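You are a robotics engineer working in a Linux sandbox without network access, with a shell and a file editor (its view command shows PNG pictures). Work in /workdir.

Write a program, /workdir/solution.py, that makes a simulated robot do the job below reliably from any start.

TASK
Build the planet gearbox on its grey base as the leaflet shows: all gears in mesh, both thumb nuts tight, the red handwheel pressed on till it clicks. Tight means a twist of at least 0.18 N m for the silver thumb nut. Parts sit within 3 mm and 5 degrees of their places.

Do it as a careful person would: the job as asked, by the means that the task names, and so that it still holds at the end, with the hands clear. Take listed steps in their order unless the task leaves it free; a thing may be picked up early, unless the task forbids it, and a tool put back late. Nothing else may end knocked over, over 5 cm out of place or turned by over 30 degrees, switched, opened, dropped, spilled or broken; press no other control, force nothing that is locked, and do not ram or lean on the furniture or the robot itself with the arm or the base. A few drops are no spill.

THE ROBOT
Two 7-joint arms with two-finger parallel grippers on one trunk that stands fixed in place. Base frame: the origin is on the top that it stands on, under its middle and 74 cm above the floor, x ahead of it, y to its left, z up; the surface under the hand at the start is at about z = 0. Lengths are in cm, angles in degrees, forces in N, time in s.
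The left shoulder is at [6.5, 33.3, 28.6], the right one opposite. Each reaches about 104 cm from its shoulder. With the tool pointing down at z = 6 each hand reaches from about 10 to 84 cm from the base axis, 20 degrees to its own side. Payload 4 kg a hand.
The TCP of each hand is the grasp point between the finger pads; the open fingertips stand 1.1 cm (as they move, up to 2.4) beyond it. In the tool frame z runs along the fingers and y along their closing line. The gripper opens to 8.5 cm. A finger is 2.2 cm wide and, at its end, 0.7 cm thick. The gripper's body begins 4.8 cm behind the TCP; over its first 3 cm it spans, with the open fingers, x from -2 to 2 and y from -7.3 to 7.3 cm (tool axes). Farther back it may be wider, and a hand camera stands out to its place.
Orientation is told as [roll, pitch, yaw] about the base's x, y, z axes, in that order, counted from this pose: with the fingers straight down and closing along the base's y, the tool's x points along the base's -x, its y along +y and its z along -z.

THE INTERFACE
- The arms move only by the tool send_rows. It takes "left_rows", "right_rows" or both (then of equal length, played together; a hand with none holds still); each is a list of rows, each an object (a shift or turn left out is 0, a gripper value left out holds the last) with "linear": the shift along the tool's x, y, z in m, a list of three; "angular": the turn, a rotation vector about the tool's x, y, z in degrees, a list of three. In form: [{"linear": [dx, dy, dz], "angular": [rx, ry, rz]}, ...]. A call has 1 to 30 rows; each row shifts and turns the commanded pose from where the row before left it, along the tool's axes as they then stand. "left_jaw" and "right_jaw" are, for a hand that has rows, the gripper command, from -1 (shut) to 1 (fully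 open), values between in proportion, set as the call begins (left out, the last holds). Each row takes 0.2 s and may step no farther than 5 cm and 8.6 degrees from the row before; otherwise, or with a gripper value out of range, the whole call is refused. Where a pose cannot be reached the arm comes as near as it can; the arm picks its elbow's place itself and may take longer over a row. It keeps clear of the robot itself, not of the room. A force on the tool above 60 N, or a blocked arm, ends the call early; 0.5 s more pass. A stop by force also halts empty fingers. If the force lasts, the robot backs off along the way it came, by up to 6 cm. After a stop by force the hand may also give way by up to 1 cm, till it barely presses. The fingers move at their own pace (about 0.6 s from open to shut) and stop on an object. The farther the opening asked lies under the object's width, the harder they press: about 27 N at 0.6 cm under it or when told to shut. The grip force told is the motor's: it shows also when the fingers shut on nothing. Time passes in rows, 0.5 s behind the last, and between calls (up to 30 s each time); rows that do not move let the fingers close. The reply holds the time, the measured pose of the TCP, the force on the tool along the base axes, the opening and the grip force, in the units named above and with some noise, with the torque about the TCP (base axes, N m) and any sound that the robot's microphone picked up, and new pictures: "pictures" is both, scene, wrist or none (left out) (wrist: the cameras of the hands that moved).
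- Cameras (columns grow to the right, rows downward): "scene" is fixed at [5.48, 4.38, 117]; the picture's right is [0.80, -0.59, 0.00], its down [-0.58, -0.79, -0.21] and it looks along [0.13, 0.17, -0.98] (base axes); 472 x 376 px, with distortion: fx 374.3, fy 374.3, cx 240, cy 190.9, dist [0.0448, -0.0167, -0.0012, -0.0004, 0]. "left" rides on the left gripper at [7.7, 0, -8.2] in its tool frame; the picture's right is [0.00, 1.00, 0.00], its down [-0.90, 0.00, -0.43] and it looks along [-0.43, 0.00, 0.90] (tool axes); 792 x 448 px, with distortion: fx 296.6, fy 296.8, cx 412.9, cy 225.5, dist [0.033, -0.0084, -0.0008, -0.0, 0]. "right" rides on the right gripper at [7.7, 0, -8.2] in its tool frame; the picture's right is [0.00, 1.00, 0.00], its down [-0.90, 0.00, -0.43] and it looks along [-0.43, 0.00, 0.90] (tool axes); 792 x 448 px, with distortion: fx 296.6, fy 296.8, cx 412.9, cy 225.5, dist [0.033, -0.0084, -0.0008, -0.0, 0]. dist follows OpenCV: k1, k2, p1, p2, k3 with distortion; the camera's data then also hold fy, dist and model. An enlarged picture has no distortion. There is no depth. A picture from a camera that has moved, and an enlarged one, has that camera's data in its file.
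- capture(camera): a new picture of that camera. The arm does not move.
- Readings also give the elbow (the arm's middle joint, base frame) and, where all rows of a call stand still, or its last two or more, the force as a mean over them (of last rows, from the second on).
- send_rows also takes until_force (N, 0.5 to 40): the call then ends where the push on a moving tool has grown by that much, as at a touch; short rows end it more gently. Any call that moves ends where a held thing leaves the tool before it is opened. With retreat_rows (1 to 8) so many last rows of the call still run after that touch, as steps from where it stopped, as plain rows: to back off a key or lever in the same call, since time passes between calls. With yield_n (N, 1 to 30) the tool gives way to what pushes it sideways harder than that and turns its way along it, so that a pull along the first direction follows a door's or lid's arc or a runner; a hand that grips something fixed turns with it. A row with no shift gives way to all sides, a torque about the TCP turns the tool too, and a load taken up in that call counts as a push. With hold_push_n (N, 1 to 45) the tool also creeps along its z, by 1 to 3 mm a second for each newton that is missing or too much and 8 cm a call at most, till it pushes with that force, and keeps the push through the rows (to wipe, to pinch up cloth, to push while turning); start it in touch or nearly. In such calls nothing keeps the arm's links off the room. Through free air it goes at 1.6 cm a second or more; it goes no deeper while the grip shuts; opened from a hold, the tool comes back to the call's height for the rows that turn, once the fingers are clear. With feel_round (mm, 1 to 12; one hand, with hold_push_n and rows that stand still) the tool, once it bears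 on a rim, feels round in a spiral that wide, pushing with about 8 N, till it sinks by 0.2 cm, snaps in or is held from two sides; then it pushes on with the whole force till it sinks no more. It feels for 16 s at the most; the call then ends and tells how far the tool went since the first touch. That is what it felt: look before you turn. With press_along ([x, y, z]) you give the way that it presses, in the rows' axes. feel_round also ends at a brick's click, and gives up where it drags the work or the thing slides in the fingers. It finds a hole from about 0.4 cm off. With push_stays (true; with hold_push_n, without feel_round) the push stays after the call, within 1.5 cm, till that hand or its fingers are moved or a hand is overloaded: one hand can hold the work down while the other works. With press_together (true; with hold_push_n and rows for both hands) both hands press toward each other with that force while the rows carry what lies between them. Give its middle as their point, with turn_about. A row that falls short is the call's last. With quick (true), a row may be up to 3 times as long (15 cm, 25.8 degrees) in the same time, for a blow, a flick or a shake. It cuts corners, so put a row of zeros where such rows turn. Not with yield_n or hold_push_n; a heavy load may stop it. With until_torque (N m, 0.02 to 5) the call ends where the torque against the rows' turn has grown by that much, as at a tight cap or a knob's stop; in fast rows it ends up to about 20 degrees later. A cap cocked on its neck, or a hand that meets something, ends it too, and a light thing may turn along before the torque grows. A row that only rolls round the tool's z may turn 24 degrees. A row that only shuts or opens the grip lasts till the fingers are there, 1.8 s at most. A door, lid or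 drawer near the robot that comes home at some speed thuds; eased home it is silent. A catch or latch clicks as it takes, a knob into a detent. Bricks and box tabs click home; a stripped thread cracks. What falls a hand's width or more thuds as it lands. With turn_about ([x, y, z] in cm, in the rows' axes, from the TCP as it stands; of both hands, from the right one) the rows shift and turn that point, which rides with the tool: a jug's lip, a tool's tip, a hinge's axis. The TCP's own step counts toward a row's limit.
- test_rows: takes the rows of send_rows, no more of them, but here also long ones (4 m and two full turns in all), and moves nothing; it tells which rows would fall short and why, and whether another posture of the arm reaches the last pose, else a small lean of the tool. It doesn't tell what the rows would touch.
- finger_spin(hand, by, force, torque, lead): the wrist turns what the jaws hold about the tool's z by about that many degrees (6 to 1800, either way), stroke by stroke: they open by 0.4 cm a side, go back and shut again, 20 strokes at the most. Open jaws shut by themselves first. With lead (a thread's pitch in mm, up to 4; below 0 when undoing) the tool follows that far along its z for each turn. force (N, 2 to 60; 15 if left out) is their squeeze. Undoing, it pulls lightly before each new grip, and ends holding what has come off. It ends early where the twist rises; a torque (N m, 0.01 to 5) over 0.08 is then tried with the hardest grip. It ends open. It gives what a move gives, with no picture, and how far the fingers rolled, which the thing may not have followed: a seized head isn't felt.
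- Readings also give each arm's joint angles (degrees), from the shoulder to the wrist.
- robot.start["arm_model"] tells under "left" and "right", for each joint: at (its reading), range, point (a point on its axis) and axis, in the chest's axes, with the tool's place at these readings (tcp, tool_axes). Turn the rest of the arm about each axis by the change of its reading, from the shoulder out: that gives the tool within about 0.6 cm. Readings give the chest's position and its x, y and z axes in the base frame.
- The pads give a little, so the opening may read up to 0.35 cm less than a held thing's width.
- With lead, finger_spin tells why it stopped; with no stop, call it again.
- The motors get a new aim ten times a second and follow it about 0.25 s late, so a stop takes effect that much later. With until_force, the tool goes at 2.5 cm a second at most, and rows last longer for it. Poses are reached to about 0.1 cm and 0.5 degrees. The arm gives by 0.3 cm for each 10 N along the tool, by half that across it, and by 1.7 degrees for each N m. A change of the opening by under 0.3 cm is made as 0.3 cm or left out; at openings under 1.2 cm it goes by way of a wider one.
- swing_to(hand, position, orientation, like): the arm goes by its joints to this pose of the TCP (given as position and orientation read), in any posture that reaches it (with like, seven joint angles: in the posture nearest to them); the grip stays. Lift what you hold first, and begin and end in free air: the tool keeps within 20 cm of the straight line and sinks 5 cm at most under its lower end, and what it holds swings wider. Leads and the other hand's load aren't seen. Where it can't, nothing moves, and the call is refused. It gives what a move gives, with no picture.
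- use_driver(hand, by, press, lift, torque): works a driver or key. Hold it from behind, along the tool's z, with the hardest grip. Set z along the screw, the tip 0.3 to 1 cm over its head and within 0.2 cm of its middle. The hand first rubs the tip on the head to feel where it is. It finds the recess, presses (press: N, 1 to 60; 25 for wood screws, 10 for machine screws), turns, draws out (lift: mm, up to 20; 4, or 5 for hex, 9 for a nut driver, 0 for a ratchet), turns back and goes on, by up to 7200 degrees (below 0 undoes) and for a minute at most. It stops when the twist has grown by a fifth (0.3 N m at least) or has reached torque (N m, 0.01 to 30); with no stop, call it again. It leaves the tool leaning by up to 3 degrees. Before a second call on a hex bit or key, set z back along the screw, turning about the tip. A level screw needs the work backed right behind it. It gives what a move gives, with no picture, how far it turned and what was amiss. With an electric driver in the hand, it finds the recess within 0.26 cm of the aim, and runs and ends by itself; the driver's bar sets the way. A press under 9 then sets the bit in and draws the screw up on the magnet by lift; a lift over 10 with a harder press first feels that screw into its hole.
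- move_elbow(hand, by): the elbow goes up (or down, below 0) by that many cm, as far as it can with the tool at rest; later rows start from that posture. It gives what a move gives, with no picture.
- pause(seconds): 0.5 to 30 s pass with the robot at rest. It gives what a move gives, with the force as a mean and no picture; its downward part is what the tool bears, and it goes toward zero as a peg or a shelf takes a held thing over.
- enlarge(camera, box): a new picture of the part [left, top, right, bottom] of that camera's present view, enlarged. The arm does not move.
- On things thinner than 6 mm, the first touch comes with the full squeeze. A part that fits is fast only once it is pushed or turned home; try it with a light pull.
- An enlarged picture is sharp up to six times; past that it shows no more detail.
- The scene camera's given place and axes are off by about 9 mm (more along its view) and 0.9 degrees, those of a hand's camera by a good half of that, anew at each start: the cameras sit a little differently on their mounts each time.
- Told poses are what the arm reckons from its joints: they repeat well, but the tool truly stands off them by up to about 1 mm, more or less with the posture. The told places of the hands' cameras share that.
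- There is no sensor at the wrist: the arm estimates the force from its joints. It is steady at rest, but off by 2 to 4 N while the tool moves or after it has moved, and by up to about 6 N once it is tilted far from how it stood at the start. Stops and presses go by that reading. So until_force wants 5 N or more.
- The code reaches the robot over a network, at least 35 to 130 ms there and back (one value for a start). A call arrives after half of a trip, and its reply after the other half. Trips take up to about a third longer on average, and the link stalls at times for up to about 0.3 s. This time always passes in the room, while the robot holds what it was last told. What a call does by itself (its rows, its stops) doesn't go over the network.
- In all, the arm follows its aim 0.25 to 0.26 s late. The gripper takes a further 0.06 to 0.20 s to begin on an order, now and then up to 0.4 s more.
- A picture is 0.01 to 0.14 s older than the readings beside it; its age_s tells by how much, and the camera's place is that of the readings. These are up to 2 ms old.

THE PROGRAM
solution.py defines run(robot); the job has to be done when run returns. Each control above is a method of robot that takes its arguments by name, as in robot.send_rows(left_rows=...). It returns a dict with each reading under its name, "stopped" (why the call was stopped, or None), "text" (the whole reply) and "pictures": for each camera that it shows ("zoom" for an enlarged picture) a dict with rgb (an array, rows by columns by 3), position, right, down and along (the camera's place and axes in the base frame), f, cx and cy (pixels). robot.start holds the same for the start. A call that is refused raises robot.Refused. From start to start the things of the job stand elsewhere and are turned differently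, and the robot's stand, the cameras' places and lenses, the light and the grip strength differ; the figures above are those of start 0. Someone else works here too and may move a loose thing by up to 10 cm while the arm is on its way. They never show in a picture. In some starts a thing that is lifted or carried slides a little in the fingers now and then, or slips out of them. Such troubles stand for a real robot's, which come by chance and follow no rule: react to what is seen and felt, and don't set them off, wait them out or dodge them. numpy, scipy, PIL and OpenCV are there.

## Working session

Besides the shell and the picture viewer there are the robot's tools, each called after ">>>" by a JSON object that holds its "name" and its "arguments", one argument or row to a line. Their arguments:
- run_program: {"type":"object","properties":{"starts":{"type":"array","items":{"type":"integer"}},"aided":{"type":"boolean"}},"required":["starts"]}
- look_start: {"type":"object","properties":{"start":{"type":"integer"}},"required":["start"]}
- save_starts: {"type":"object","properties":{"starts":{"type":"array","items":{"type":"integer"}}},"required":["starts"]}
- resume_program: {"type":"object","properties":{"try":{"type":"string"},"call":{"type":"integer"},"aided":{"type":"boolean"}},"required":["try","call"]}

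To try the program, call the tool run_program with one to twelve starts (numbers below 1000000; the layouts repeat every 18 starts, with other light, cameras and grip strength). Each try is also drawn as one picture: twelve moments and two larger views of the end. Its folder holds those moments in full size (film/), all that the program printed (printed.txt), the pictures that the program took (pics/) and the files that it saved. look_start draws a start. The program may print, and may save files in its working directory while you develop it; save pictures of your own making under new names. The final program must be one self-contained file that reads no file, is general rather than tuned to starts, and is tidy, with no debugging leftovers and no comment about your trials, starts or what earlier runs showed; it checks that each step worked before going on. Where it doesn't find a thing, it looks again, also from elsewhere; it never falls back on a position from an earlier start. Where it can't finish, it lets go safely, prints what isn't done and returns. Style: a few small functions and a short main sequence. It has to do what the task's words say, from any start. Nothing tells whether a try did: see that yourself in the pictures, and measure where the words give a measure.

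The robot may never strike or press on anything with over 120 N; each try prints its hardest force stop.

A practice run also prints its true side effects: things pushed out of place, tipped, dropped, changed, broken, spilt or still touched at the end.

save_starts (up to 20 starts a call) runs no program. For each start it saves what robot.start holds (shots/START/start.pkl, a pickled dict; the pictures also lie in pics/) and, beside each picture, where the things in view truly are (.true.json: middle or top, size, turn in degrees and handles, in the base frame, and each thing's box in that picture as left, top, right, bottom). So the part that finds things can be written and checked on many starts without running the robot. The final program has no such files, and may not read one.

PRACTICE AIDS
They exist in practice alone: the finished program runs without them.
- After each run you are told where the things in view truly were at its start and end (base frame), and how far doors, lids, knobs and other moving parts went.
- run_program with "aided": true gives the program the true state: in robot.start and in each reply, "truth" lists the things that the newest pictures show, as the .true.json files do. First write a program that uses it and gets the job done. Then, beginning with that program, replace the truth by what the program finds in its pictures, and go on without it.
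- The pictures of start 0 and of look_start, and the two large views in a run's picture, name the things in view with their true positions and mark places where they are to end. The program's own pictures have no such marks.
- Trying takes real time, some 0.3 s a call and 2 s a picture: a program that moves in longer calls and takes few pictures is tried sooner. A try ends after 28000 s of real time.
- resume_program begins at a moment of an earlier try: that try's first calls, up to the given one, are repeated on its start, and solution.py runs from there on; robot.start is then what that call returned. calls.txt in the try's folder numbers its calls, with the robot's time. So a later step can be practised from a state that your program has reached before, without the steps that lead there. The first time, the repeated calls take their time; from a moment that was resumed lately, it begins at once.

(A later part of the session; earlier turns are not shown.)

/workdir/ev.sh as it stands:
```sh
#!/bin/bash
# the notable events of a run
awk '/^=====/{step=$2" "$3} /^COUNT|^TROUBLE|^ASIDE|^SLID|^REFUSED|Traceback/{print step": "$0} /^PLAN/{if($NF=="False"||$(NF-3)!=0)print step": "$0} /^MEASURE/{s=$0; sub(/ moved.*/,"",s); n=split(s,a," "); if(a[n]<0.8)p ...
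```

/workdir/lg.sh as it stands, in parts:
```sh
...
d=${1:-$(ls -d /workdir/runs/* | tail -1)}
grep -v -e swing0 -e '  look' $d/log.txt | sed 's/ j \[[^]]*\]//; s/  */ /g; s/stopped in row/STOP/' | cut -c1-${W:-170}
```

>>> {"name": "run_program", "arguments": {
  "starts": [0,5,7,8,14,1]
}}

```text
start 0: the program ran to its end; ended at 2385 s after 1162 calls; force stops 0; side effects: none; picture: runs/023_start0/film.png
truly, at the start (base frame, cm): steel axle middle [50.5, -24.2, 2.3], turned -122.0 degrees; steel axle middle [16.9, -3.7, 2.3], turned 143.0 degrees; blue planet gear middle [14.6, 63.3, 1.2], turned 115.0 degrees; steel axle middle [37.7, 2.1, 2.3], turned -12.0 degrees; blue planet gear middle [47.5, 57.0, 1.2], turned -158.0 degrees; orange sun gear middle [48.6, 14.8, 1.8], turned 64.0 degrees; plywood ring gear middle [30.8, 47.0, 0.7], turned -118.0 degrees; clear bridge plate middle [44.5, -4.4, 0.5], turned -91.0 degrees; black spacer middle [23.7, 0.3, 1.3], turned -69.0 degrees; black spacer middle [28.0, 8.6, 1.3], turned -17.0 degrees; brass collar bush middle [11.7, -10.6, 0.9], turned 116.0 degrees; silver thumb nut middle [18.6, -11.6, 0.9], turned -174.0 degrees; silver thumb nut middle [22.1, 9.5, 0.9], turned 99.0 degrees; red handwheel middle [34.4, -21.8, 1.2], turned -24.0 degrees; gearbox leaflet middle [60.9, 21.4, 13.3], turned -87.0 degrees; axle holder middle [34.3, -3.0, 0.8], turned -90.0 degrees
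truly, at the end (base frame, cm): steel axle middle [32.5, 19.4, 2.7], turned -69.0 degrees; blue planet gear middle [37.9, 22.5, 2.8], turned 130.0 degrees; steel axle middle [37.9, 22.5, 2.7], turned 156.0 degrees; blue planet gear middle [32.5, 19.4, 2.8], turned -81.0 degrees; steel axle middle [32.5, 25.6, 2.7], turned 29.0 degrees; blue planet gear middle [32.5, 25.6, 2.8], turned 135.0 degrees; orange sun gear middle [34.3, 22.5, 3.9], turned -147.0 degrees; plywood ring gear middle [34.2, 22.5, 2.3], turned 168.0 degrees; clear bridge plate middle [35.2, 22.5, 4.5], turned -90.0 degrees; black spacer middle [34.4, 31.3, 2.8], turned -39.0 degrees; black spacer middle [34.3, 13.7, 2.8], turned -32.0 degrees; silver thumb nut middle [34.3, 31.3, 5.8], turned -122.0 degrees; silver thumb nut middle [34.3, 13.7, 5.8], turned 62.0 degrees; red handwheel middle [34.3, 22.5, 7.3], turned 22.0 degrees
The gearbox is built.

start 5: the program ran to its end; ended at 2588 s after 1232 calls; force stops 0; side effects: none; picture: runs/023_start5/film.png
truly, at the start (base frame, cm): steel axle middle [21.1, -19.3, 2.3], turned 10.0 degrees; blue planet gear middle [40.1, 5.5, 1.2], turned 42.0 degrees; steel axle middle [25.0, -64.8, 2.3], turned 42.0 degrees; blue planet gear middle [39.2, 26.0, 1.2], turned -123.0 degrees; orange sun gear middle [35.0, -25.9, 2.9], turned -127.0 degrees; plywood ring gear middle [27.1, 7.9, 0.7], turned -99.0 degrees; clear bridge plate middle [39.1, -38.0, 0.5], turned -90.0 degrees; black spacer middle [46.5, -43.8, 1.3], turned 16.0 degrees; brass collar bush middle [17.1, -49.6, 0.9], turned 127.0 degrees; silver thumb nut middle [49.6, -34.3, 0.9], turned -128.0 degrees; silver thumb nut middle [40.7, -19.8, 0.9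], turned 36.0 degrees; red handwheel middle [13.5, -57.1, 1.2], turned -164.0 degrees; gearbox leaflet middle [55.9, -4.4, 13.3], turned -95.0 degrees; axle holder middle [29.3, -38.0, 0.8], turned -90.0 degrees
truly, at the end (base frame, cm): steel axle middle [32.9, -12.5, 2.7], turned 24.0 degrees; blue planet gear middle [32.9, -12.5, 2.8], turned -15.0 degrees; steel axle middle [27.5, -9.4, 2.7], turned -59.0 degrees; blue planet gear middle [27.5, -15.6, 2.8], turned -134.0 degrees; blue planet gear middle [27.5, -9.4, 2.8], turned -164.0 degrees; orange sun gear middle [29.3, -12.5, 3.9], turned 180.0 degrees; plywood ring gear middle [29.3, -12.5, 2.3], turned 170.0 degrees; clear bridge plate middle [30.2, -12.5, 4.5], turned -90.0 degrees; black spacer middle [29.3, -21.3, 2.8], turned 163.0 degrees; black spacer middle [29.3, -3.6, 2.8], turned 121.0 degrees; brass collar bush middle [29.3, -12.5, 5.0], turned -148.0 degrees; silver thumb nut middle [29.3, -21.3, 5.8], turned -128.0 degrees; silver thumb nut middle [29.3, -3.7, 5.8], turned 149.0 degrees; red handwheel middle [29.3, -12.5, 7.3], turned -44.0 degrees
The gearbox is built.

start 7: the program ran to its end; ended at 2296 s after 1008 calls; force stops 0; side effects: none; picture: runs/023_start7/film.png
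truly, at the start (base frame, cm): steel axle middle [65.4, -15.1, 2.3], turned 8.0 degrees; steel axle middle [28.0, -4.3, 0.6], turned -108.0 degrees; blue planet gear middle [47.0, 27.2, 1.2], turned 14.0 degrees; steel axle middle [23.0, -17.6, 2.3], turned -113.0 degrees; blue planet gear middle [28.0, 54.7, 1.2], turned 178.0 degrees; orange sun gear middle [26.1, -7.6, 3.3], turned 104.0 degrees; plywood ring gear middle [30.3, 36.4, 0.7], turned 35.0 degrees; clear bridge plate middle [44.1, -14.6, 0.5], turned -86.0 degrees; black spacer middle [46.4, 18.8, 1.3], turned -138.0 degrees; black spacer middle [18.4, 17.5, 1.3], turned 83.0 degrees; brass collar bush middle [46.5, -29.0, 0.9], turned -68.0 degrees; silver thumb nut middle [48.8, 12.9, 0.9], turned 23.0 degrees; silver thumb nut middle [28.1, -28.9, 0.9], turned -121.0 degrees; red handwheel middle [13.1, -26.2, 1.2], turned 89.0 degrees; axle holder middle [34.7, -14.4, 0.8], turned -89.0 degrees; gearbox leaflet middle [62.6, 10.7, 13.3], turned -88.0 degrees
truly, at the end (base frame, cm): blue planet gear middle [32.5, 9.4, 2.8], turned -16.0 degrees; steel axle middle [32.5, 9.4, 2.7], turned -118.0 degrees; blue planet gear middle [37.9, 12.5, 2.8], turned 165.0 degrees; steel axle middle [37.9, 12.5, 2.7], turned -83.0 degrees; blue planet gear middle [32.5, 15.6, 2.8], turned 76.0 degrees; orange sun gear middle [34.3, 12.5, 3.9], turned 90.0 degrees; plywood ring gear middle [34.3, 12.5, 2.3], turned 50.0 degrees; clear bridge plate middle [35.2, 12.5, 4.5], turned -90.0 degrees; black spacer middle [34.3, 3.8, 2.8], turned -122.0 degrees; black spacer middle [34.3, 21.3, 2.8], turned 99.0 degrees; brass collar bush middle [34.3, 12.5, 5.0], turned -10.0 degrees; silver thumb nut middle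 [34.3, 3.7, 5.8], turned -114.0 degrees; silver thumb nut middle [34.3, 21.3, 5.8], turned -94.0 degrees; red handwheel middle [34.3, 12.5, 7.3], turned 28.0 degrees
The gearbox is built.

start 8: the program ran to its end; ended at 2707 s after 1329 calls; force stops 0; side effects: none; picture: runs/023_start8/film.png
truly, at the start (base frame, cm): steel axle middle [23.8, -36.5, 2.3], turned 135.0 degrees; steel axle middle [29.9, -7.1, 1.7], turned -64.0 degrees; blue planet gear middle [30.5, 50.5, 1.2], turned 168.0 degrees; steel axle middle [21.2, -8.4, 2.3], turned -12.0 degrees; blue planet gear middle [43.1, 43.2, 1.2], turned -57.0 degrees; orange sun gear middle [6.8, -16.6, 3.3], turned 129.0 degrees; plywood ring gear middle [33.7, 28.8, 0.7], turned 42.0 degrees; clear bridge plate middle [37.9, -21.4, 0.5], turned -86.0 degrees; black spacer middle [40.5, 1.4, 1.3], turned 118.0 degrees; black spacer middle [47.8, -15.4, 1.3], turned 126.0 degrees; brass collar bush middle [5.9, -23.1, 0.9], turned -111.0 degrees; silver thumb nut middle [15.6, -17.1, 0.9], turned 159.0 degrees; silver thumb nut middle [9.9, -3.7, 0.9], turned -67.0 degrees; red handwheel middle [30.9, -42.0, 1.2], turned 34.0 degrees; gearbox leaflet middle [56.3, 12.3, 13.3], turned -89.0 degrees; axle holder middle [29.3, -18.0, 0.8], turned -90.0 degrees
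truly, at the end (base frame, cm): steel axle middle [27.5, 10.6, 2.7], turned 45.0 degrees; blue planet gear middle [32.9, 7.5, 2.8], turned -164.0 degrees; steel axle middle [27.5, 4.4, 2.7], turned 161.0 degrees; blue planet gear middle [27.5, 4.4, 2.8], turned 14.0 degrees; steel axle middle [32.9, 7.5, 2.7], turned 15.0 degrees; blue planet gear middle [27.5, 10.7, 2.8], turned -135.0 degrees; orange sun gear middle [29.3, 7.5, 3.9], turned 90.0 degrees; plywood ring gear middle [29.3, 7.5, 2.3], turned 100.0 degrees; clear bridge plate middle [30.2, 7.6, 4.5], turned -90.0 degrees; black spacer middle [29.4, -1.4, 2.8], turned -167.0 degrees; black spacer middle [29.4, 16.3, 2.8], turned -33.0 degrees; brass collar bush middle [29.3, 7.5, 5.0], turned 167.0 degrees; silver thumb nut middle [29.3, 16.3, 5.8], turned 179.0 degrees; silver thumb nut middle [29.3, -1.3, 5.8], turned -56.0 degrees; red handwheel middle [29.3, 7.5, 7.3], turned 109.0 degrees
The gearbox is built.

start 14: the program ran to its end; ended at 1978 s after 917 calls; force stops 0; side effects: none; picture: runs/023_start14/film.png
truly, at the start (base frame, cm): steel axle middle [9.9, -13.5, 2.3], turned -74.0 degrees; blue planet gear middle [52.0, 40.5, 1.2], turned -74.0 degrees; steel axle middle [26.3, -40.0, 2.3], turned 52.0 degrees; blue planet gear middle [22.9, 46.8, 1.2], turned 108.0 degrees; steel axle middle [26.1, -0.8, 2.3], turned -14.0 degrees; blue planet gear middle [30.8, 22.9, 1.2], turned 27.0 degrees; orange sun gear middle [43.0, -32.8, 1.9], turned 0.0 degrees; plywood ring gear middle [12.7, 15.1, 0.7], turned -47.0 degrees; clear bridge plate middle [46.3, -25.7, 0.5], turned -83.0 degrees; black spacer middle [18.4, -7.2, 1.3], turned 1.0 degrees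; black spacer middle [17.6, -24.9, 1.3], turned 0.0 degrees; brass collar bush middle [41.7, -10.0, 0.9], turned -125.0 degrees; silver thumb nut middle [24.8, -30.2, 0.9], turned -81.0 degrees; silver thumb nut middle [18.9, 1.4, 0.9], turned 162.0 degrees; red handwheel middle [37.2, -49.3, 1.2], turned 149.0 degrees; gearbox leaflet middle [58.3, 10.5, 13.3], turned -95.0 degrees
truly, at the end (base frame, cm): steel axle middle [32.5, 5.6, 2.7], turned -57.0 degrees; blue planet gear middle [32.5, 5.6, 2.8], turned -164.0 degrees; blue planet gear middle [32.5, -0.6, 2.8], turned 134.0 degrees; steel axle middle [37.9, 2.5, 2.7], turned -13.0 degrees; blue planet gear middle [37.9, 2.5, 2.8], turned -45.0 degrees; orange sun gear middle [34.3, 2.5, 3.9], turned -90.0 degrees; plywood ring gear middle [34.2, 2.5, 2.3], turned -80.0 degrees; clear bridge plate middle [35.2, 2.5, 4.5], turned -90.0 degrees; black spacer middle [34.2, -6.3, 2.8], turned -15.0 degrees; black spacer middle [34.4, 11.3, 2.8], turned -106.0 degrees; brass collar bush middle [34.3, 2.5, 5.0], turned -111.0 degrees; silver thumb nut middle [34.3, 11.3, 5.8], turned -71.0 degrees; silver thumb nut middle [34.3, -6.3, 5.8], turned 157.0 degrees; red handwheel middle [34.3, 2.5, 7.3], turned -137.0 degrees
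The gearbox is built.

start 1: the program ran to its end; ended at 1767 s after 798 calls; force stops 0; side effects: none; picture: runs/023_start1/film.png
truly, at the start (base frame, cm): steel axle middle [37.9, -28.8, 2.3], turned 49.0 degrees; blue planet gear middle [24.1, 52.1, 1.2], turned -130.0 degrees; steel axle middle [42.3, -17.3, 2.3], turned -113.0 degrees; blue planet gear middle [21.0, 26.8, 1.2], turned -150.0 degrees; steel axle middle [45.8, 10.2, 2.3], turned -43.0 degrees; blue planet gear middle [32.6, 51.2, 1.2], turned 13.0 degrees; orange sun gear middle [46.7, 1.7, 3.3], turned -12.0 degrees; plywood ring gear middle [37.7, 36.9, 0.7], turned 161.0 degrees; clear bridge plate middle [55.3, -13.0, 0.5], turned -148.0 degrees; black spacer middle [22.3, -20.7, 1.3], turned 170.0 degrees; black spacer middle [40.7, -5.6, 1.3], turned -117.0 degrees; brass collar bush middle [19.5, 3.9, 0.9], turned -29.0 degrees; silver thumb nut middle [16.7, -13.7, 0.9], turned -127.0 degrees; silver thumb nut middle [14.5, -7.3, 0.9], turned 103.0 degrees; red handwheel middle [47.9, -26.2, 1.2], turned -21.0 degrees; gearbox leaflet middle [61.6, 20.8, 13.3], turned -92.0 degrees
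truly, at the end (base frame, cm): steel axle middle [32.5, 9.4, 2.7], turned 65.0 degrees; blue planet gear middle [32.5, 9.4, 2.8], turned -135.0 degrees; steel axle middle [32.5, 15.6, 2.7], turned -82.0 degrees; blue planet gear middle [37.9, 12.5, 2.8], turned 134.0 degrees; steel axle middle [37.9, 12.5, 2.7], turned -13.0 degrees; blue planet gear middle [32.5, 15.6, 2.8], turned -72.0 degrees; orange sun gear middle [34.3, 12.5, 3.9], turned -1.0 degrees; plywood ring gear middle [34.2, 12.4, 2.3], turned -160.0 degrees; clear bridge plate middle [35.2, 12.4, 4.5], turned -90.0 degrees; black spacer middle [34.3, 21.3, 2.8], turned 154.0 degrees; black spacer middle [34.3, 3.7, 2.8], turned -176.0 degrees; brass collar bush middle [34.3, 12.5, 5.0], turned 0.0 degrees; silver thumb nut middle [34.3, 21.3, 5.8], turned -92.0 degrees; silver thumb nut middle [34.3, 3.7, 5.8], turned 94.0 degrees; red handwheel middle [34.3, 12.5, 7.3], turned 23.0 degrees
The gearbox is built.
```

```bash
cd /workdir; sed -i 's#/^COUNT|^TROUBLE|^ASIDE|^SLID|^REFUSED|Traceback/#/^COUNT|^TROUBLE|^ASIDE|^SLID|^REFUSED|^DETOUR|^DRAW|Traceback/#' ev.sh; for s in 0 5 7 8 14 1; do echo "--- $s"; ./ev.sh 023_start$s | head -30; done
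```

```text
--- 0
2 : DETOUR left 3 10
: COUNT {} odd [('sun', [48.7, 14.9, 1.7], 91, 0.76), ('axle', [49.6, 15.0, 1.9], 66, 0.77)]
2 0 axle: DETOUR left 4 9
0 axle: DETOUR left 5 10
0 axle: DETOUR left 6 10
3 sun: PLAN sun right [ 49.58 58.14 62.97 -4.63 55.06 -133.39] 5 2.8 31 False
3 sun: ASIDE sun [ 57.27 -12.32 2.5 ] 105 [22.26 45.81 92.4 0.17 42.13 2.5 ]
3 sun: SLID change [ 0.03 -0.27 -0.05] [-0.2 0.77 0.06] 0.9
2 3 sun: DETOUR left 3 8
3 sun: MEASURE sun [ 54.2 -13.41 1.55] 108.2 0.79 moved [-0.13 -0.01 -0.11] 1
3 sun: PLAN sun left [ -69.04 70.22 69.86 69.38 65.24 -135.05] 58 2.8 97 False
3 sun: ASIDE sun [ 54.34 -21.39 0.01] 0 [-33.91 57.81 88.72 -99.42 34.01 -44.94]
2 4 planet: DETOUR right 3 6
4 planet: PLAN planet right [ 78.57 74.21 30.04 18.7 58.95 -49.79] 24 3.7 65 True
2 4 planet: DETOUR right 3 6
5 planet: DETOUR right 3 7
5 planet: PLAN planet left [29.44 48.76 85.67 1.35 57.52 4.65] 12 3.7 44 True
5 planet: SLID change [-0.14 0.06 0.16] [-0.45 -0.4 7. ] 0.97
7 ring: SEAT planet [ 0.02 0.08 -0.02] [ 0. 0.02 14.92] 0.23
10 bridge: MEASURE plate [42.72 -4.47 0.57] 0.0 0.16 moved [-0.89 -0.17 0.11] 1
10 bridge: TROUBLE a plate is not where it was
--- 5
: DETOUR right 18 10
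: DETOUR right 6 10
3 : REFUSED swing_to was refused: it found no way there; nothing moved
: DETOUR right 11 10
5 : REFUSED swing_to was refused: it found no way there; nothing moved
: COUNT {} odd [('sun', [35.0, -26.0, 2.8], 35, 0.89)]
1 axle: PLAN axle left [ -83.27 42.93 103.12 -38.08 17.71 -114.71] 22 2.8 71 True
3 sun: PLAN sun right [ 38.54 34.5 129.09 -41.05 34.73 -102.87] 25 2.8 51 False
3 sun: TROUBLE the fingers met something at the sun
2 3 sun: DETOUR right 10 9
5 3 sun: REFUSED swing_to was refused: it found no way there; nothing moved
3 sun: DETOUR right 8 9
3 sun: REFUSED swing_to was refused: it found no way there; nothing moved
3 sun: PLAN sun right [ 33.44 32.01 131.48 -41.02 29.19 -91.14] 20 2.8 48 False
3 sun: ASIDE sun [ 57.22 -48.74 0.02] 0 [-25.51 40.79 104.5 35.88 24.59 -77.06]
3 sun: SLID change [0.13 0.24 0.03] [ 0.27 -0.96 -0.73] 0.71
2 3 sun: DETOUR right 3 10
6 planet: PLAN planet right [ 78.01 44.55 102.32 48.02 24.9 87.04] 24 3.7 70 True
9 spacer: SLID change [-0.34 0.07 0.15] [-0. -0.6 0. ] 0.98
11 collar: PLAN bush right [-56.03 35.57 131.79 -0.15 32.64 -0.1 ] 20 4.2 50 False
11 collar: ASIDE bush [ 25.17 -56.51 0.01] 0 [-53.42 40.77 113.14 3.35 45.8 3.8 ]
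12 thumb: SLID change [-0.25 -0.06 0.29] [ 0. -0.37 -0. ] 0.92
12 thumb: SEAT nut [ 0.02 0.09 -0.09] [-0.02 0.16 0. ] 0.12
12 thumb: SEAT nut [-0.03 -0.12 -0.08] [-0.01 0.1 0. ] 0.28
12 thumb: SEAT nut [-0.12 -0.03 -0.01] [ 0.15 0.07 -0. ] 0.24
12 thumb: PLAN nut right [ 1.52 46.55 105.88 1.63 58.49 1.47] 31 4.4 81 False
12 thumb: ASIDE nut [37.68 15.4 -0.05] 0 [ 86.34 63.45 96.25 -82.05 60.7 156.8 ]
12 thumb: SLID change [-0.22 0.06 0.24] [0. 2.23 0. ] 0.96
16 handwheel: PLAN wheel right [-73.15 32.66 130.82 1.06 28.5 1.44] 12 5.9 41 True
--- 7
: DETOUR left 3 9
: DETOUR left 5 9
: DETOUR left 8 9
: DETOUR left 5 9
: COUNT {} odd [('axle', [28.0, -4.2, 0.8], 90, 0.79)]
0 axle: MEASURE axle [ 22.91 -17.51 2.32] 0.0 0.78 moved [-0.04 0.02 0.01] 1
1 axle: MEASURE axle [27.85 -4.36 0.34] 86.4 0.66 moved [-0.17 -0.27 -0.26] 1
2 1 axle: DETOUR right 3 9
1 axle: PLAN axle right [10.65 54.62 69.92 14.57 53.57 94.75] 12 2.8 51 True
1 axle: SLID change [0.28 0. 0.1 ] [-0. 1.85 0. ] 0.86
2 axle: DRAW axle [27.87 -3.79 1.26] [-0.5 0.87 0. ] 25.2
2 axle: TROUBLE no axle is to be found where it can be gripped
2 axle: MEASURE axle [20.57 -0.73 0.39] 74.1 0.74 moved [-0.42 -0.08 -1.16] 1
2 axle: PLAN axle right [ 60.96 35.2 124.1 16.05 21.65 -106.73] 6 2.8 36 False
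2 axle: SLID change [-0.12 0.16 -0.86] [ 0. -15.32 -0. ] 0.87
2 axle: ASIDE axle [13.12 6.57 0.61] 90 [ 80.14 38.08 115.31 -4.98 21.65 24.6 ]
2 axle: SLID change [ 0.19 -0.22 0.03] [-0. 0.03 0. ] 0.95
2 axle: PLAN axle right [73.42 57.75 75.17 6.88 76.53 10.09] 30 2.8 95 False
2 axle: ASIDE axle [ 13.15 -13.43 0.61] 90 [ 64.94 43.56 116.18 3.5 50.37 2.41]
2 axle: MEASURE axle [ 14.14 -11.5 0.64] 89.8 0.79 moved [-0.16 -0.06 0.03] 1
2 axle: PLAN axle left [ -54.75 46.01 130.82 -111.88 38.93 -4.57] 40 2.8 114 False
2 axle: ASIDE axle [ 22.31 -19.43 4.6 ] 180 [-47. 65.48 71.74 -47.29 74.76 139.53]
6 planet: PLAN planet left [ 61.9 34.2 137.89 27.91 30.73 9.11] 24 3.7 67 True
12 thumb: SLID change [-0.22 0.18 0.15] [ 0. 1.26 -0. ] 0.91
12 thumb: SLID change [ 0.22 -0.25 -0.04] [-0. -1.64 0. ] 0.98
16 handwheel: PLAN wheel left [-70.98 52.7 82.13 -33.89 45.77 -76.58] 24 5.9 54 True
--- 8
2 : DETOUR left 3 10
: COUNT {} odd [('axle', [30.1, -8.4, 2.3], 0, 0.77)]
3 0 axle: DETOUR left 6 10
0 axle: DETOUR left 5 10
1 axle: DETOUR left 5 10
1 axle: DETOUR left 6 10
1 axle: DETOUR left 4 10
1 axle: DETOUR left 6 10
1 axle: DETOUR left 7 10
1 axle: DETOUR left 3 10
1 axle: DETOUR left 11 10
1 axle: PLAN axle left [ -70.55 66.89 41.62 -11.88 66.94 -110.1 ] 12 2.8 42 True
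2 axle: PLAN axle right [ 54.98 38.79 111.52 -12.27 42.54 155.48] 15 2.8 67 False
2 axle: ASIDE axle [ 49.48 -28.38 0.05] 0 [ -28.17 72.4 78.21 47.68 89.03 -157.67]
2 axle: DETOUR right 3 10
2 axle: DETOUR right 4 10
2 2 axle: DETOUR right 3 10
3 sun: DETOUR left 4 10
3 sun: DETOUR left 3 10
4 planet: DETOUR right 9 7
4 planet: DETOUR right 4 7
4 planet: PLAN planet right [ 78. 48.42 86.67 14.87 37.99 119.31] 12 3.7 47 True
7 ring: SEAT planet [-0. 0.05 0.02] [ 0.01 -0.08 15.38] 0.33
11 collar: PLAN bush left [ -82.61 44.52 102.18 -36.49 21.66 -107.29] 20 4.2 61 False
11 collar: ASIDE bush [13.35 3.47 0.01] 0 [-66.44 39.99 115.56 -12.97 43.21 -15.49]
11 collar: SLID change [-0.28 -0.05 0.31] [ 0. -0.68 -0. ] 0.97
12 thumb: PLAN nut right [ 70.36 32.81 134.19 39.36 18.91 43.34] 12 4.4 43 True
16 handwheel: PLAN wheel right [-19.46 33.36 128.71 -0.38 29.93 -0.57] 12 5.9 41 True
--- 14
: DETOUR left 4 10
: DETOUR left 7 10
: DETOUR left 3 10
: COUNT {} odd [('sun', [42.8, -32.7, 1.9], 97, 0.8)]
2 axle: PLAN axle left [ -71.94 68.95 36.91 -6.39 63.71 -148.96] 12 2.8 43 True
3 sun: MEASURE sun [ 42.87 -32.68 1.86] 97.1 0.79 moved [ 0.06 -0.01 -0. ] 1
3 sun: PLAN sun right [ 0.46 35.81 116.15 0.04 30.09 0.47] 2 2.8 38 False
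3 sun: ASIDE sun [ 53.45 -42.45 2.58] 105 [-21.52 47.67 88.61 11.07 49.42 50.71]
3 sun: PLAN sun right [ -37.55 78.77 46.89 36.13 102.18 -145.93] 59 2.8 85 False
3 sun: ASIDE sun [ 53.99 -45.54 0.04] 0 [-45. 50.49 114.6 82.45 50.2 19.43]
3 sun: SLID change [-0.07 0.21 -0.07] [-0.87 0.28 -0.73] 0.86
6 planet: PLAN planet left [ 39.33 30.33 137.23 0.07 24.44 0.05] 12 3.7 52 True
9 spacer: DETOUR left 4 10
9 spacer: DETOUR left 3 10
--- 1
: DETOUR left 3 9
: DETOUR left 5 9
2 : DETOUR left 7 9
: COUNT {} odd []
6 planet: PLAN planet left [ 46.86 32.56 129.11 -0.47 30.34 -0.73] 12 3.7 45 True
```

View /workdir/runs/023_start0/film.png

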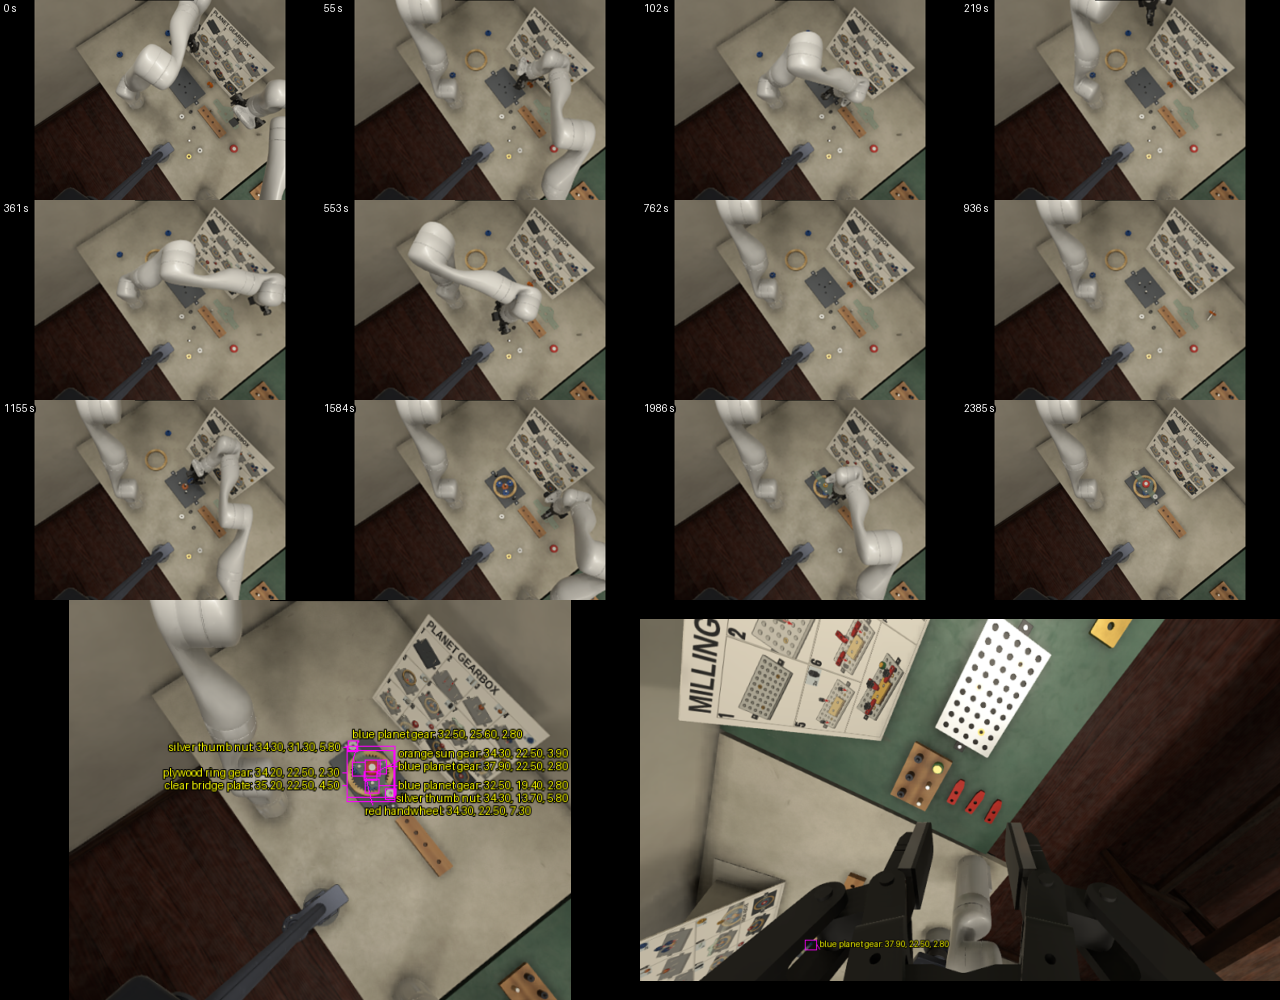

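```bash
cd /workdir && awk '/^===== 12/,/^===== 13/' runs/023_start5/log.txt | grep -v swing0 | sed 's/ j \[[^]]*\]//; s/  */ /g; s/stopped in row/STOP/' | cut -c1-170 | head -70
```

```text
===== 12 thumb nut cpu 376 wall 1266
 #935 1760.8 l send_4 {'left_jaw': 0.03} [47.95, 32.98, 47.95] [0.0, 0.0, -180.0] F [-0.43, -0.47, -1.48] g 4.35 0.1 
 #946 1779.0 l send_6 [40.88, -19.91, 8.61] [0.0, 0.0, 120.0] F [-0.31, -0.17, -0.09] g 4.35 0.0 
 look v169 left look_at [ 40.83 -19.88 0.88] 6.24154284253656
 #950 1788.5 l send_4 [40.84, -19.86, 5.71] [-0.1, 0.0, 13.7] F [-0.5, -0.21, -0.21] g 4.35 0.0 
 look v170 left look_at [ 40.83 -19.88 0.88] 6.24154284253656
MEASURE nut [ 40.86 -19.86 0.79] 0.0 0.91 moved [ 0.03 0.02 -0.09] 1
PLAN nut left [-56.59 59.53 61.1 0. 59.37 112.95] 0 4.4 30 True
 #953 1792.4 l send_4 {'left_jaw': 0.03} [40.84, -19.87, 5.73] [-0.1, 0.0, 13.7] F [-0.62, -0.17, -0.14] g 4.35 0.1 
 #954 1794.7 l send_4 [40.8, -19.88, 7.92] [-0.1, 0.0, 13.7] F [-0.08, -0.28, -1.15] g 4.35 0.1 
 #956 1796.9 l send_4 [40.92, -19.89, 5.64] [-0.1, 0.0, 10.5] F [-1.32, 0.34, 0.5] g 4.35 0.0 
 #957 1798.9 l send_7 {'until_force': 10} [40.83, -19.81, 3.58] [0.0, 0.0, 10.5] F [0.56, -0.33, -0.47] g 4.35 0.2 
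 #958 1800.4 l send_5 {'until_force': 10} [40.91, -19.89, 2.85] [0.0, 0.0, 10.5] F [-0.12, -0.16, 0.26] g 4.35 0.0 
 #959 1802.0 l send_4 {'left_jaw': -1.0} [40.89, -19.94, 2.9] [0.3, -0.3, 10.5] F [-0.43, -0.07, 0.6] g 2.68 44.3 
 #960 1803.5 l send_5 [40.89, -19.9, 4.93] [0.3, -0.2, 10.5] F [1.15, 0.43, -1.3] g 2.68 44.4 
 look v171 left check_load [ 40.85 -19.86 2.87] 5.24154284253656
LOAD nut [ 0.04 -0.05 2.82] change [-0. -0.09 -0.09] [-0. -0. -0.] 0.84
SLID change [-0.25 -0.06 0.29] [ 0. -0.37 -0. ] 0.92
 #963 1808.3 l send_7 [40.91, -19.88, 11.96] [0.3, -0.2, 10.5] F [0.56, 0.19, -1.13] g 2.68 45.0 
 #965 1816.0 l send_3 [29.44, -21.54, 11.51] [0.1, 0.4, 115.0] F [-0.25, -0.06, 0.07] g 2.68 44.4 
 look v172 left check_load [ 29.38 -21.36 9.16] 5.24154284253656
LOAD nut [-0.21 -0.04 3.4 ] change [ 0. -0.01 0.21] [ 0. -0. -0.] 0.86
 #968 1819.1 l send_5 {'until_force': 10} [29.47, -21.48, 10.55] [-0.2, 0.8, 115.5] F [0.02, -0.24, -0.06] g 2.68 44.4 
 #969 1820.3 l send_3 {'until_force': 10} [29.48, -21.49, 10.22] [0.1, 0.4, 115.0] F [-0.09, 0.62, -0.19] g 2.68 44.8 
 #970 1821.4 l send_3 {'until_force': 10} [29.48, -21.51, 9.9] [-0.3, 0.1, 115.0] F [0.6, 0.21, -0.69] g 2.68 44.8 
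 off [0.03 0.04 0.81] [-0.23 -0.38 -0.09]
 #971 1823.8 l send_10 {'until_force': 6} [29.46, -21.59, 9.2] [0.1, 0.4, 115.0] F [-1.1, -0.1, 1.1] g 2.68 44.9 STOP 9 (left hand): the force on the tool changed by as m
 height [-0. -0.07 0.11] [ 0.11 -0.02 -0.09]
 #972 1825.4 l send_4 {'left_jaw': -0.16} [29.46, -21.59, 9.2] [0.1, 0.4, 115.0] F [-0.97, -0.21, 0.53] g 3.55 0.1 
 #973 1827.8 l send_9 [29.44, -21.56, 14.2] [0.1, 0.5, 115.0] F [0.29, 0.59, -2.72] g 3.55 0.1 
 look v173 left seen_at [ 29.41 -21.34 6.53] 6.24154284253656
SEAT nut [ 0.02 0.09 -0.09] [-0.02 0.16 0. ] 0.12
 look v174 left seen_at [ 29.41 -21.34 6.53] 6.24154284253656
SEAT nut [-0.03 -0.12 -0.08] [-0.01 0.1 0. ] 0.28
 look v175 left seen_at [ 29.41 -21.34 6.53] 6.24154284253656
SEAT nut [-0.12 -0.03 -0.01] [ 0.15 0.07 -0. ] 0.24
 look v176 right look_over [ 28.53 -20.54 -0.02] 28
 look v177 right look_over [ 34.33 -17.65 1.5 ] 7.0519285531707
 stances nut 0.0 nut 89 0.36
SEEN nut [ 33.19 -18.4 6.41] 89 0.36
 look v178 right look_over [31.72 -9.71 1.5 ] 7.0519285531707
 stances nut 0.0 nut 74 0.0
SEEN nut [32.42 -8.13 0.85] 0 0.0
 look v179 right look_over [ 33.93 -31. 1.5 ] 7.0519285531707
 stances nut 0.64 nut 92 0.89
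SEEN nut [ 33.73 -31.2 1.91] 92 0.89
 #999 1890.8 r send_4 {'right_jaw': 0.03} [28.5, -20.58, 23.95] [0.2, 0.1, -160.1] F [0.06, -0.34, 0.24] g 4.31 0.1 
 look v180 right look_at [ 33.73 -31.2 1.91] 6.24154284253656
 look v181 right look_at [ 33.73 -31.2 1.91] 6.24154284253656
 stances nut 0.53 nut 91 0.92
MEASURE nut [ 33.67 -31.44 1.45] 90.9 0.92 moved [-0.06 -0.24 -0.46] 1
PLAN nut right [ 1.52 46.55 105.88 1.63 58.49 1.47] 31 4.4 81 False
 #1008 1908.1 r send_4 {'right_jaw': 0.03} [35.24, -31.3, 6.99] [0.0, -31.3, 178.0] F [-0.73, -0.73, -0.24] g 4.31 0.2 
 #1010 1911.7 r send_8 {'until_force': 10} [35.21, -31.52, 3.73] [-0.3, -30.8, 179.3] F [-0.89, -1.72, 0.64] g 4.31 0.1 
 #1011 1913.2 r send_5 {'until_force': 10} [35.2, -31.55, 3.09] [0.3, -31.0, 178.5] F [0.22, -1.21, 0.85] g 4.31 0.1 
 #1012 1915.0 r send_4 {'right_jaw': -1.0} [35.22, -31.55, 3.11] [0.2, -31.0, 178.5] F [-0.03, -1.08, 1.4] g 2.6 44.5 
 #1013 1916.5 r send_5 [35.16, -31.53, 5.07] [0.3, -31.0, 178.5] F [-2.06, 0.49, -1.04] g 2.6 44.7 
 look v182 right check_load [ 33.63 -31.42 3.43] 5.24154284253656
LOAD nut [-1.21 0.1 2.78] change [-0. 0.18 0.16] [-0. -0. 0.] 0.92
ASIDE nut [37.68 15.4 -0.05] 0 [ 86.34 63.45 96.25 -82.05 60.7 156.8 ]
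 look v183 right check_load [37.68 15.41 2.78] 5.24154284253656
LOAD nut [-1.21 0.09 2.88] change [ 0. -0.02 0.1 ] [0. 0. 0.] 0.91
 #1026 1937.8 r send_6 {'until_force': 8} [35.79, 15.48, 3.27] [-0.7, 59.9, 179.4] F [2.42, 2.52, -1.58] g 2.6 44.9 
 #1027 1940.3 r send_12 {'until_force': 5} [35.77, 15.47, 2.55] [0.2, 60.0, -179.8] F [1.8, 1.4, -1.8] g 2.6 44.8 STOP 10 (right hand): the force on the tool changed by a
 #1028 1941.9 r send_4 {'right_jaw': -0.16} [35.77, 15.47, 2.55] [0.2, 60.0, -179.8] F [1.77, 1.48, -2.46] g 3.55 0.0 
 #1029 1944.3 r send_9 [35.8, 15.42, 7.53] [0.2, 60.0, -179.8] F [2.87, 1.35, -1.58] g 3.55 0.1 
 #1030 1946.4 r send_4 {'right_jaw': 0.03} [35.8, 15.42, 7.64] [0.2, 60.0, -179.8] F [2.13, 1.1, -1.92] g 4.35 0.1 
 look v184 right look_at [ 49.74 -34.44 0.87] 6.24154284253656
 #1043 1967.6 r send_6 [49.79, -34.44, 14.03] [0.2, 0.0, 60.2] F [-0.35, -0.47, 0.42] g 4.35 0.1 
 #1045 1976.1 r send_8 [49.72, -34.51, 5.68] [-0.1, 0.0, 172.7] F [-0.75, 0.6, -0.63] g 4.35 0.1 
```

```bash
cd /workdir && awk '/^===== 3/,/^===== 4/' runs/023_start5/log.txt | grep -v swing0 | sed 's/ j \[[^]]*\]//; s/  */ /g; s/stopped in row/STOP/' | cut -c1-170 | head -36; cat /tmp/show.py
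```

```text
===== 3 sun gear cpu 215 wall 697
 #362 722.5 r send_4 {'right_jaw': -0.34} [27.5, -15.62, 9.88] [0.1, -0.5, -157.1] F [-0.88, -1.26, -0.36] g 2.83 0.0 
 look v086 right look_at [ 35.03 -25.95 2.85] 10.685050422736339
 #368 736.0 r send_4 [34.38, -25.06, 9.74] [-24.2, -5.8, -0.6] F [0.49, 0.3, -2.22] g 2.83 0.1 
 look v087 right look_at [ 35.03 -25.95 2.85] 10.685050422736339
 stances sun 0.38 sun 35 0.86
MEASURE sun [ 35.11 -26.03 2.96] 34.8 0.86 moved [ 0.08 -0.08 0.12] 1
PLAN sun right [ 38.54 34.5 129.09 -41.05 34.73 -102.87] 25 2.8 51 False
 #371 749.6 r send_4 {'right_jaw': -0.34} [34.39, -25.05, 9.75] [-24.2, -5.8, -0.6] F [0.5, 0.31, -1.99] g 2.83 0.0 
 #372 751.4 r send_4 [34.35, -25.07, 12.02] [-24.2, -5.8, -0.6] F [0.62, -0.57, -0.91] g 2.83 0.0 
 #374 753.5 r send_4 [34.44, -25.18, 9.9] [-24.1, -5.4, 0.8] F [0.49, -0.6, -2.29] g 2.83 0.1 
 #375 755.1 r send_11 {'until_force': 10} [34.42, -25.14, 8.62] [-24.1, -5.4, 0.8] F [0.1, 0.5, -2.5] g 2.83 0.0 STOP 5 (right hand): the force on the tool changed by as 
TROUBLE the fingers met something at the sun
 #376 757.7 r send_8 {'until_force': 20} [34.38, -25.11, 12.6] [-24.1, -5.4, 0.3] F [0.61, -0.55, -3.3] g 2.83 0.1 
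 look v088 right look_over [ 32.08 -24.87 -0.01] 28
 look v089 right look_over [ 36.36 -27.56 1.2 ] 12.606313028420425
 stances sun 0.5 sun 35 0.77
SEEN sun [ 35.44 -26.7 2.93] 35 0.77
 look v090 right look_over [ 49.66 -35.99 0.01] 28
 look v091 right look_over [ 20.29 -11.81 -0.03] 28
 look v092 right look_over [ 35.11 -27.14 1.2 ] 12.606313028420425
 stances sun 0.48 sun 35 0.74
SEEN sun [ 35.3 -26.54 3.22] 35 0.74
 look v093 right look_over [40.13 2.29 -0.03] 28
 look v094 right look_over [ 8.92 -41.61 -0.01] 28
 look v095 right look_over [ 23.44 -57.93 0.01] 28
 look v096 right look_over [ 3.23 -13.11 -0.04] 28
 #415 827.5 r send_3 [10.98, -10.31, 24.01] [0.1, -19.8, -160.1] F [-0.53, -0.51, 0.2] g 2.83 0.0 
 look v097 right look_over [ 53.29 -58.31 0.03] 28
 look v098 left look_over [ 7.75 12.37 -0.06] 28
 look v099 right look_over [ -2.69 -36.31 -0.02] 28
 look v100 left look_over [36.08 24.74 -0.06] 28
 look v101 right look_over [ 31.08 -68.56 0.03] 28
 look v102 right look_over [ 62.09 -67.78 0.04] 28
 look v103 left look_over [58.34 27.25 -0.04] 28
 look v104 left look_over [65.71 19.2 -0.03] 28
import sys; sys.path.insert(0,'/workdir/dev')
from dv import *
run=sys.argv[1]; ims=[]
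for n in sys.argv[2].split(','):
    v=load(f'/workdir/runs/{run}/v{int(n):03d}.pkl')
    items=[]
    if len(sys.argv)>3 and sys.argv[3]=='t':
        items=[(Thing(k,p).solid,p) for k,p,f,s in v.d['things'] if k in KINDS]
        if v.d['load']: items.append((SHAPES[v.d['load'][0]], v.d['tool']@v.d['load'][1]))
    s=float(os.environ.get('S',.5))
    ims.append(draw(v,items,s,n+' '+v.d['who']))
tile(ims,int(os.environ.get('C',3)))
```

```bash
cd /workdir && S=.6 C=3 python3 /tmp/show.py 023_start5 170,171,172,173,174,175 t
```

```text
(no output)
```

View /tmp/a.png

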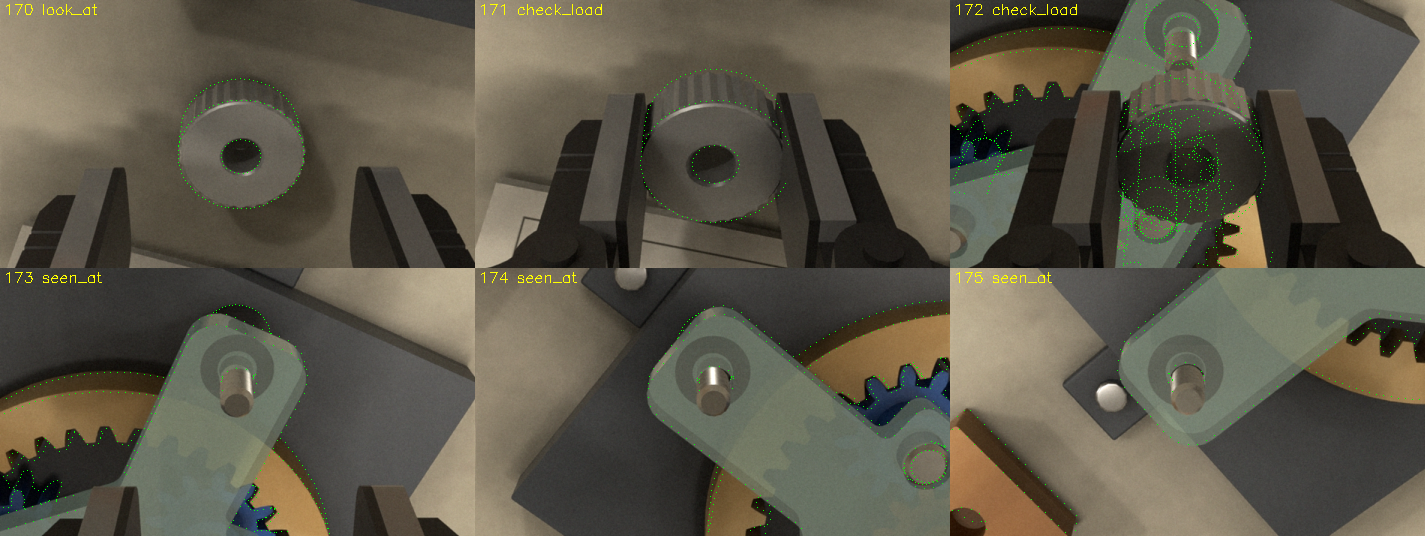

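```bash
cd /workdir && for d in runs/021* runs/022* runs/023*; do awk -v d=$(basename $d) '/look v.*check_load/{v=$2} /^LOAD/{l=$0} /^SLID/{print d, v, l, "||", $0}' $d/log.txt; done | sed 's/  */ /g; s/LOAD//; s/change//g; s/start//' | cut -c1-170
```

```text
021_1 v101  ring [-0.02 6.02 2.67]  [-0.08 -0.03 -0.08] [ 1.94 -0.49 -0.08] 0.48 || SLID?  [-0.11 -0.05 -0.06] [ 0.91 -1.6 0.48] 0.48
021_3 v063  axle [0.03 0.14 4.65]  [ 0. 0.14 -0. ] [-0. 0. -0.] 0.76 || SLID?  [ 0.09 0.13 -0.15] [ 0. -0.5 0. ] 0.77
021_3 v079  planet [-0.05 -0.1 3.64]  [-0. -0.13 -0.14] [ 0. -0. -5.95] 0.6 || SLID?  [-0.14 -0.15 0.02] [-0.05 0.1 12.9 ] 0.85
021_3 v100  planet [-0.08 0.04 3.68]  [-0. 0.13 -0.12] [ 0. -0. 0.91] 0.64 || SLID?  [-0.02 0.15 -0.03] [0.02 2.59 1.06] 0.62
021_3 v114  ring [ 0.2 -5.96 2.9 ]  [0.12 0.1 0.05] [ 0.94 -0.26 0.08] 0.63 || SLID?  [0.2 0.03 0.03] [-0.09 -0.16 2.18] 0.86
022_12 v092  planet [-0.02 0.18 3.94]  [0. 0.02 0.16] [-0. -0. -0.66] 0.55 || SLID  [0.04 0.01 0.12] [0.03 0.46 8.23] 0.89
022_12 v122  spacer [0.04 0.12 3.08]  [-0. -0.04 -0.26] [-0. -0. -0.] 0.84 || SLID  [-0.36 -0.06 0.18] [0. 1.15 0. ] 0.98
022_12 v127  spacer [0.26 0.02 3.46]  [ 0. -0. -0.01] [0. 0. 0.] 0.28 || SLID  [-0.27 0.1 -0.27] [-0. 0.5 0. ] 0.96
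022_12 v148  nut [-0.01 0.11 2.67]  [-0. 0.16 -0.24] [-0. -0. -0.] 0.85 || SLID  [-0.22 0.23 0.08] [0. 2.28 0. ] 0.97
022_12 v154  wheel [0.03 0.18 3.12]  [-0. 0.09 -0.17] [-0. -0. -0.] 0.82 || SLID  [-0.22 0.06 0.03] [-0. -0.19 -0. ] 0.95
022_5 v102  axle [0.01 0.01 4.5 ]  [-0. 0.07 -0.15] [0. 0. 0.] 0.57 || SLID  [-0.12 0.24 -0.15] [ 0. -0.7 -0. ] 0.89
022_5 v157  spacer [0.04 0.17 3.04]  [-0. 0.09 -0.31] [-0. -0. 0.] 0.84 || SLID  [-0.38 0.03 0.16] [ 0. 0.99 -0. ] 0.95
022_5 v165  bush [0.68 0. 3.75]  [0. 0.03 0.05] [ 0. -0. -0.] 0.09 || SLID  [ 0.69 -0.01 -1.85] [ 0. 34.81 -0. ] 0.22
022_7 v114  axle [ 1.15 -0.12 5.07]  [-0. -0.08 0.21] [0. 0. 0.] 0.86 || SLID  [ 0.31 -0.05 -0.2 ] [-0. -0.78 0. ] 0.95
022_7 v138  planet [0.78 0.07 3.94]  [ 0. 0.16 -0.06] [ 0. -0. 2.16] 0.81 || SLID  [-0.09 0.25 0.06] [0.1 0.1 0.23] 0.97
023_0 v127  sun [4.36 0.11 0.99]  [ 0. -0.04 0. ] [ 0. -0. -0.82] 0.36 || SLID  [ 0.03 -0.27 -0.05] [-0.2 0.77 0.06] 0.9
023_0 v147  planet [ 1.04 -0.05 3.88]  [0. 0. 0.] [-0. 0. 0.41] 0.61 || SLID  [-0.14 0.06 0.16] [-0.45 -0.4 7. ] 0.97
023_14 v081  sun [2.84 0.19 4.23]  [-0. 0.21 -0.13] [-0. 0. 5.43] 0.76 || SLID  [-0.07 0.21 -0.07] [-0.87 0.28 -0.73] 0.86
023_5 v111  sun [-1.57 0.01 5.25]  [ 0. 0.11 -0.02] [ 0. -0. 1.89] 0.37 || SLID  [0.13 0.24 0.03] [ 0.27 -0.96 -0.73] 0.71
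023_5 v154  spacer [-0.07 0.15 3.2 ]  [-0. 0.08 -0.17] [ 0. -0. -0.] 0.85 || SLID  [-0.34 0.07 0.15] [-0. -0.6 0. ] 0.98
023_5 v171  nut [ 0.04 -0.05 2.82]  [-0. -0.09 -0.09] [-0. -0. -0.] 0.84 || SLID  [-0.25 -0.06 0.29] [ 0. -0.37 -0. ] 0.92
023_5 v187  nut [0.05 0.08 2.92]  [-0. 0. -0.05] [-0. -0. 0.] 0.87 || SLID  [-0.22 0.06 0.24] [0. 2.23 0. ] 0.96
023_7 v069  axle [ 0.56 -0.1 4.72]  [-0. -0.06 -0.08] [-0. 0. 0.] 0.49 || SLID  [0.28 0. 0.1 ] [-0. 1.85 0. ] 0.86
023_7 v079  axle [-2.73 0.19 2.77]  [-0. 0.17 -0. ] [-0. -0. -0.] 0.65 || SLID  [-0.12 0.16 -0.86] [ 0. -15.32 -0. ] 0.87
023_7 v080  axle [-2.85 0.1 1.88]  [-0. -0.07 -0.03] [ 0. -0. -0.] 0.5 || SLID  [ 0.19 -0.22 0.03] [-0. 0.03 0. ] 0.95
023_7 v150  nut [0. 0.17 2.83]  [-0. 0.17 -0.23] [-0. -0. -0.] 0.73 || SLID  [-0.22 0.18 0.15] [ 0. 1.26 -0. ] 0.91
023_7 v151  nut [-0.22 -0.05 3.4 ]  [ 0. -0.23 0.2 ] [ 0. -0. 0.] 0.87 || SLID  [ 0.22 -0.25 -0.04] [-0. -1.64 0. ] 0.98
023_8 v220  bush [ 0.43 -0.08 3.13]  [-0. -0.09 -0.01] [ 0. -0. 0.] 0.87 || SLID  [-0.28 -0.05 0.31] [ 0. -0.68 -0. ] 0.97
```

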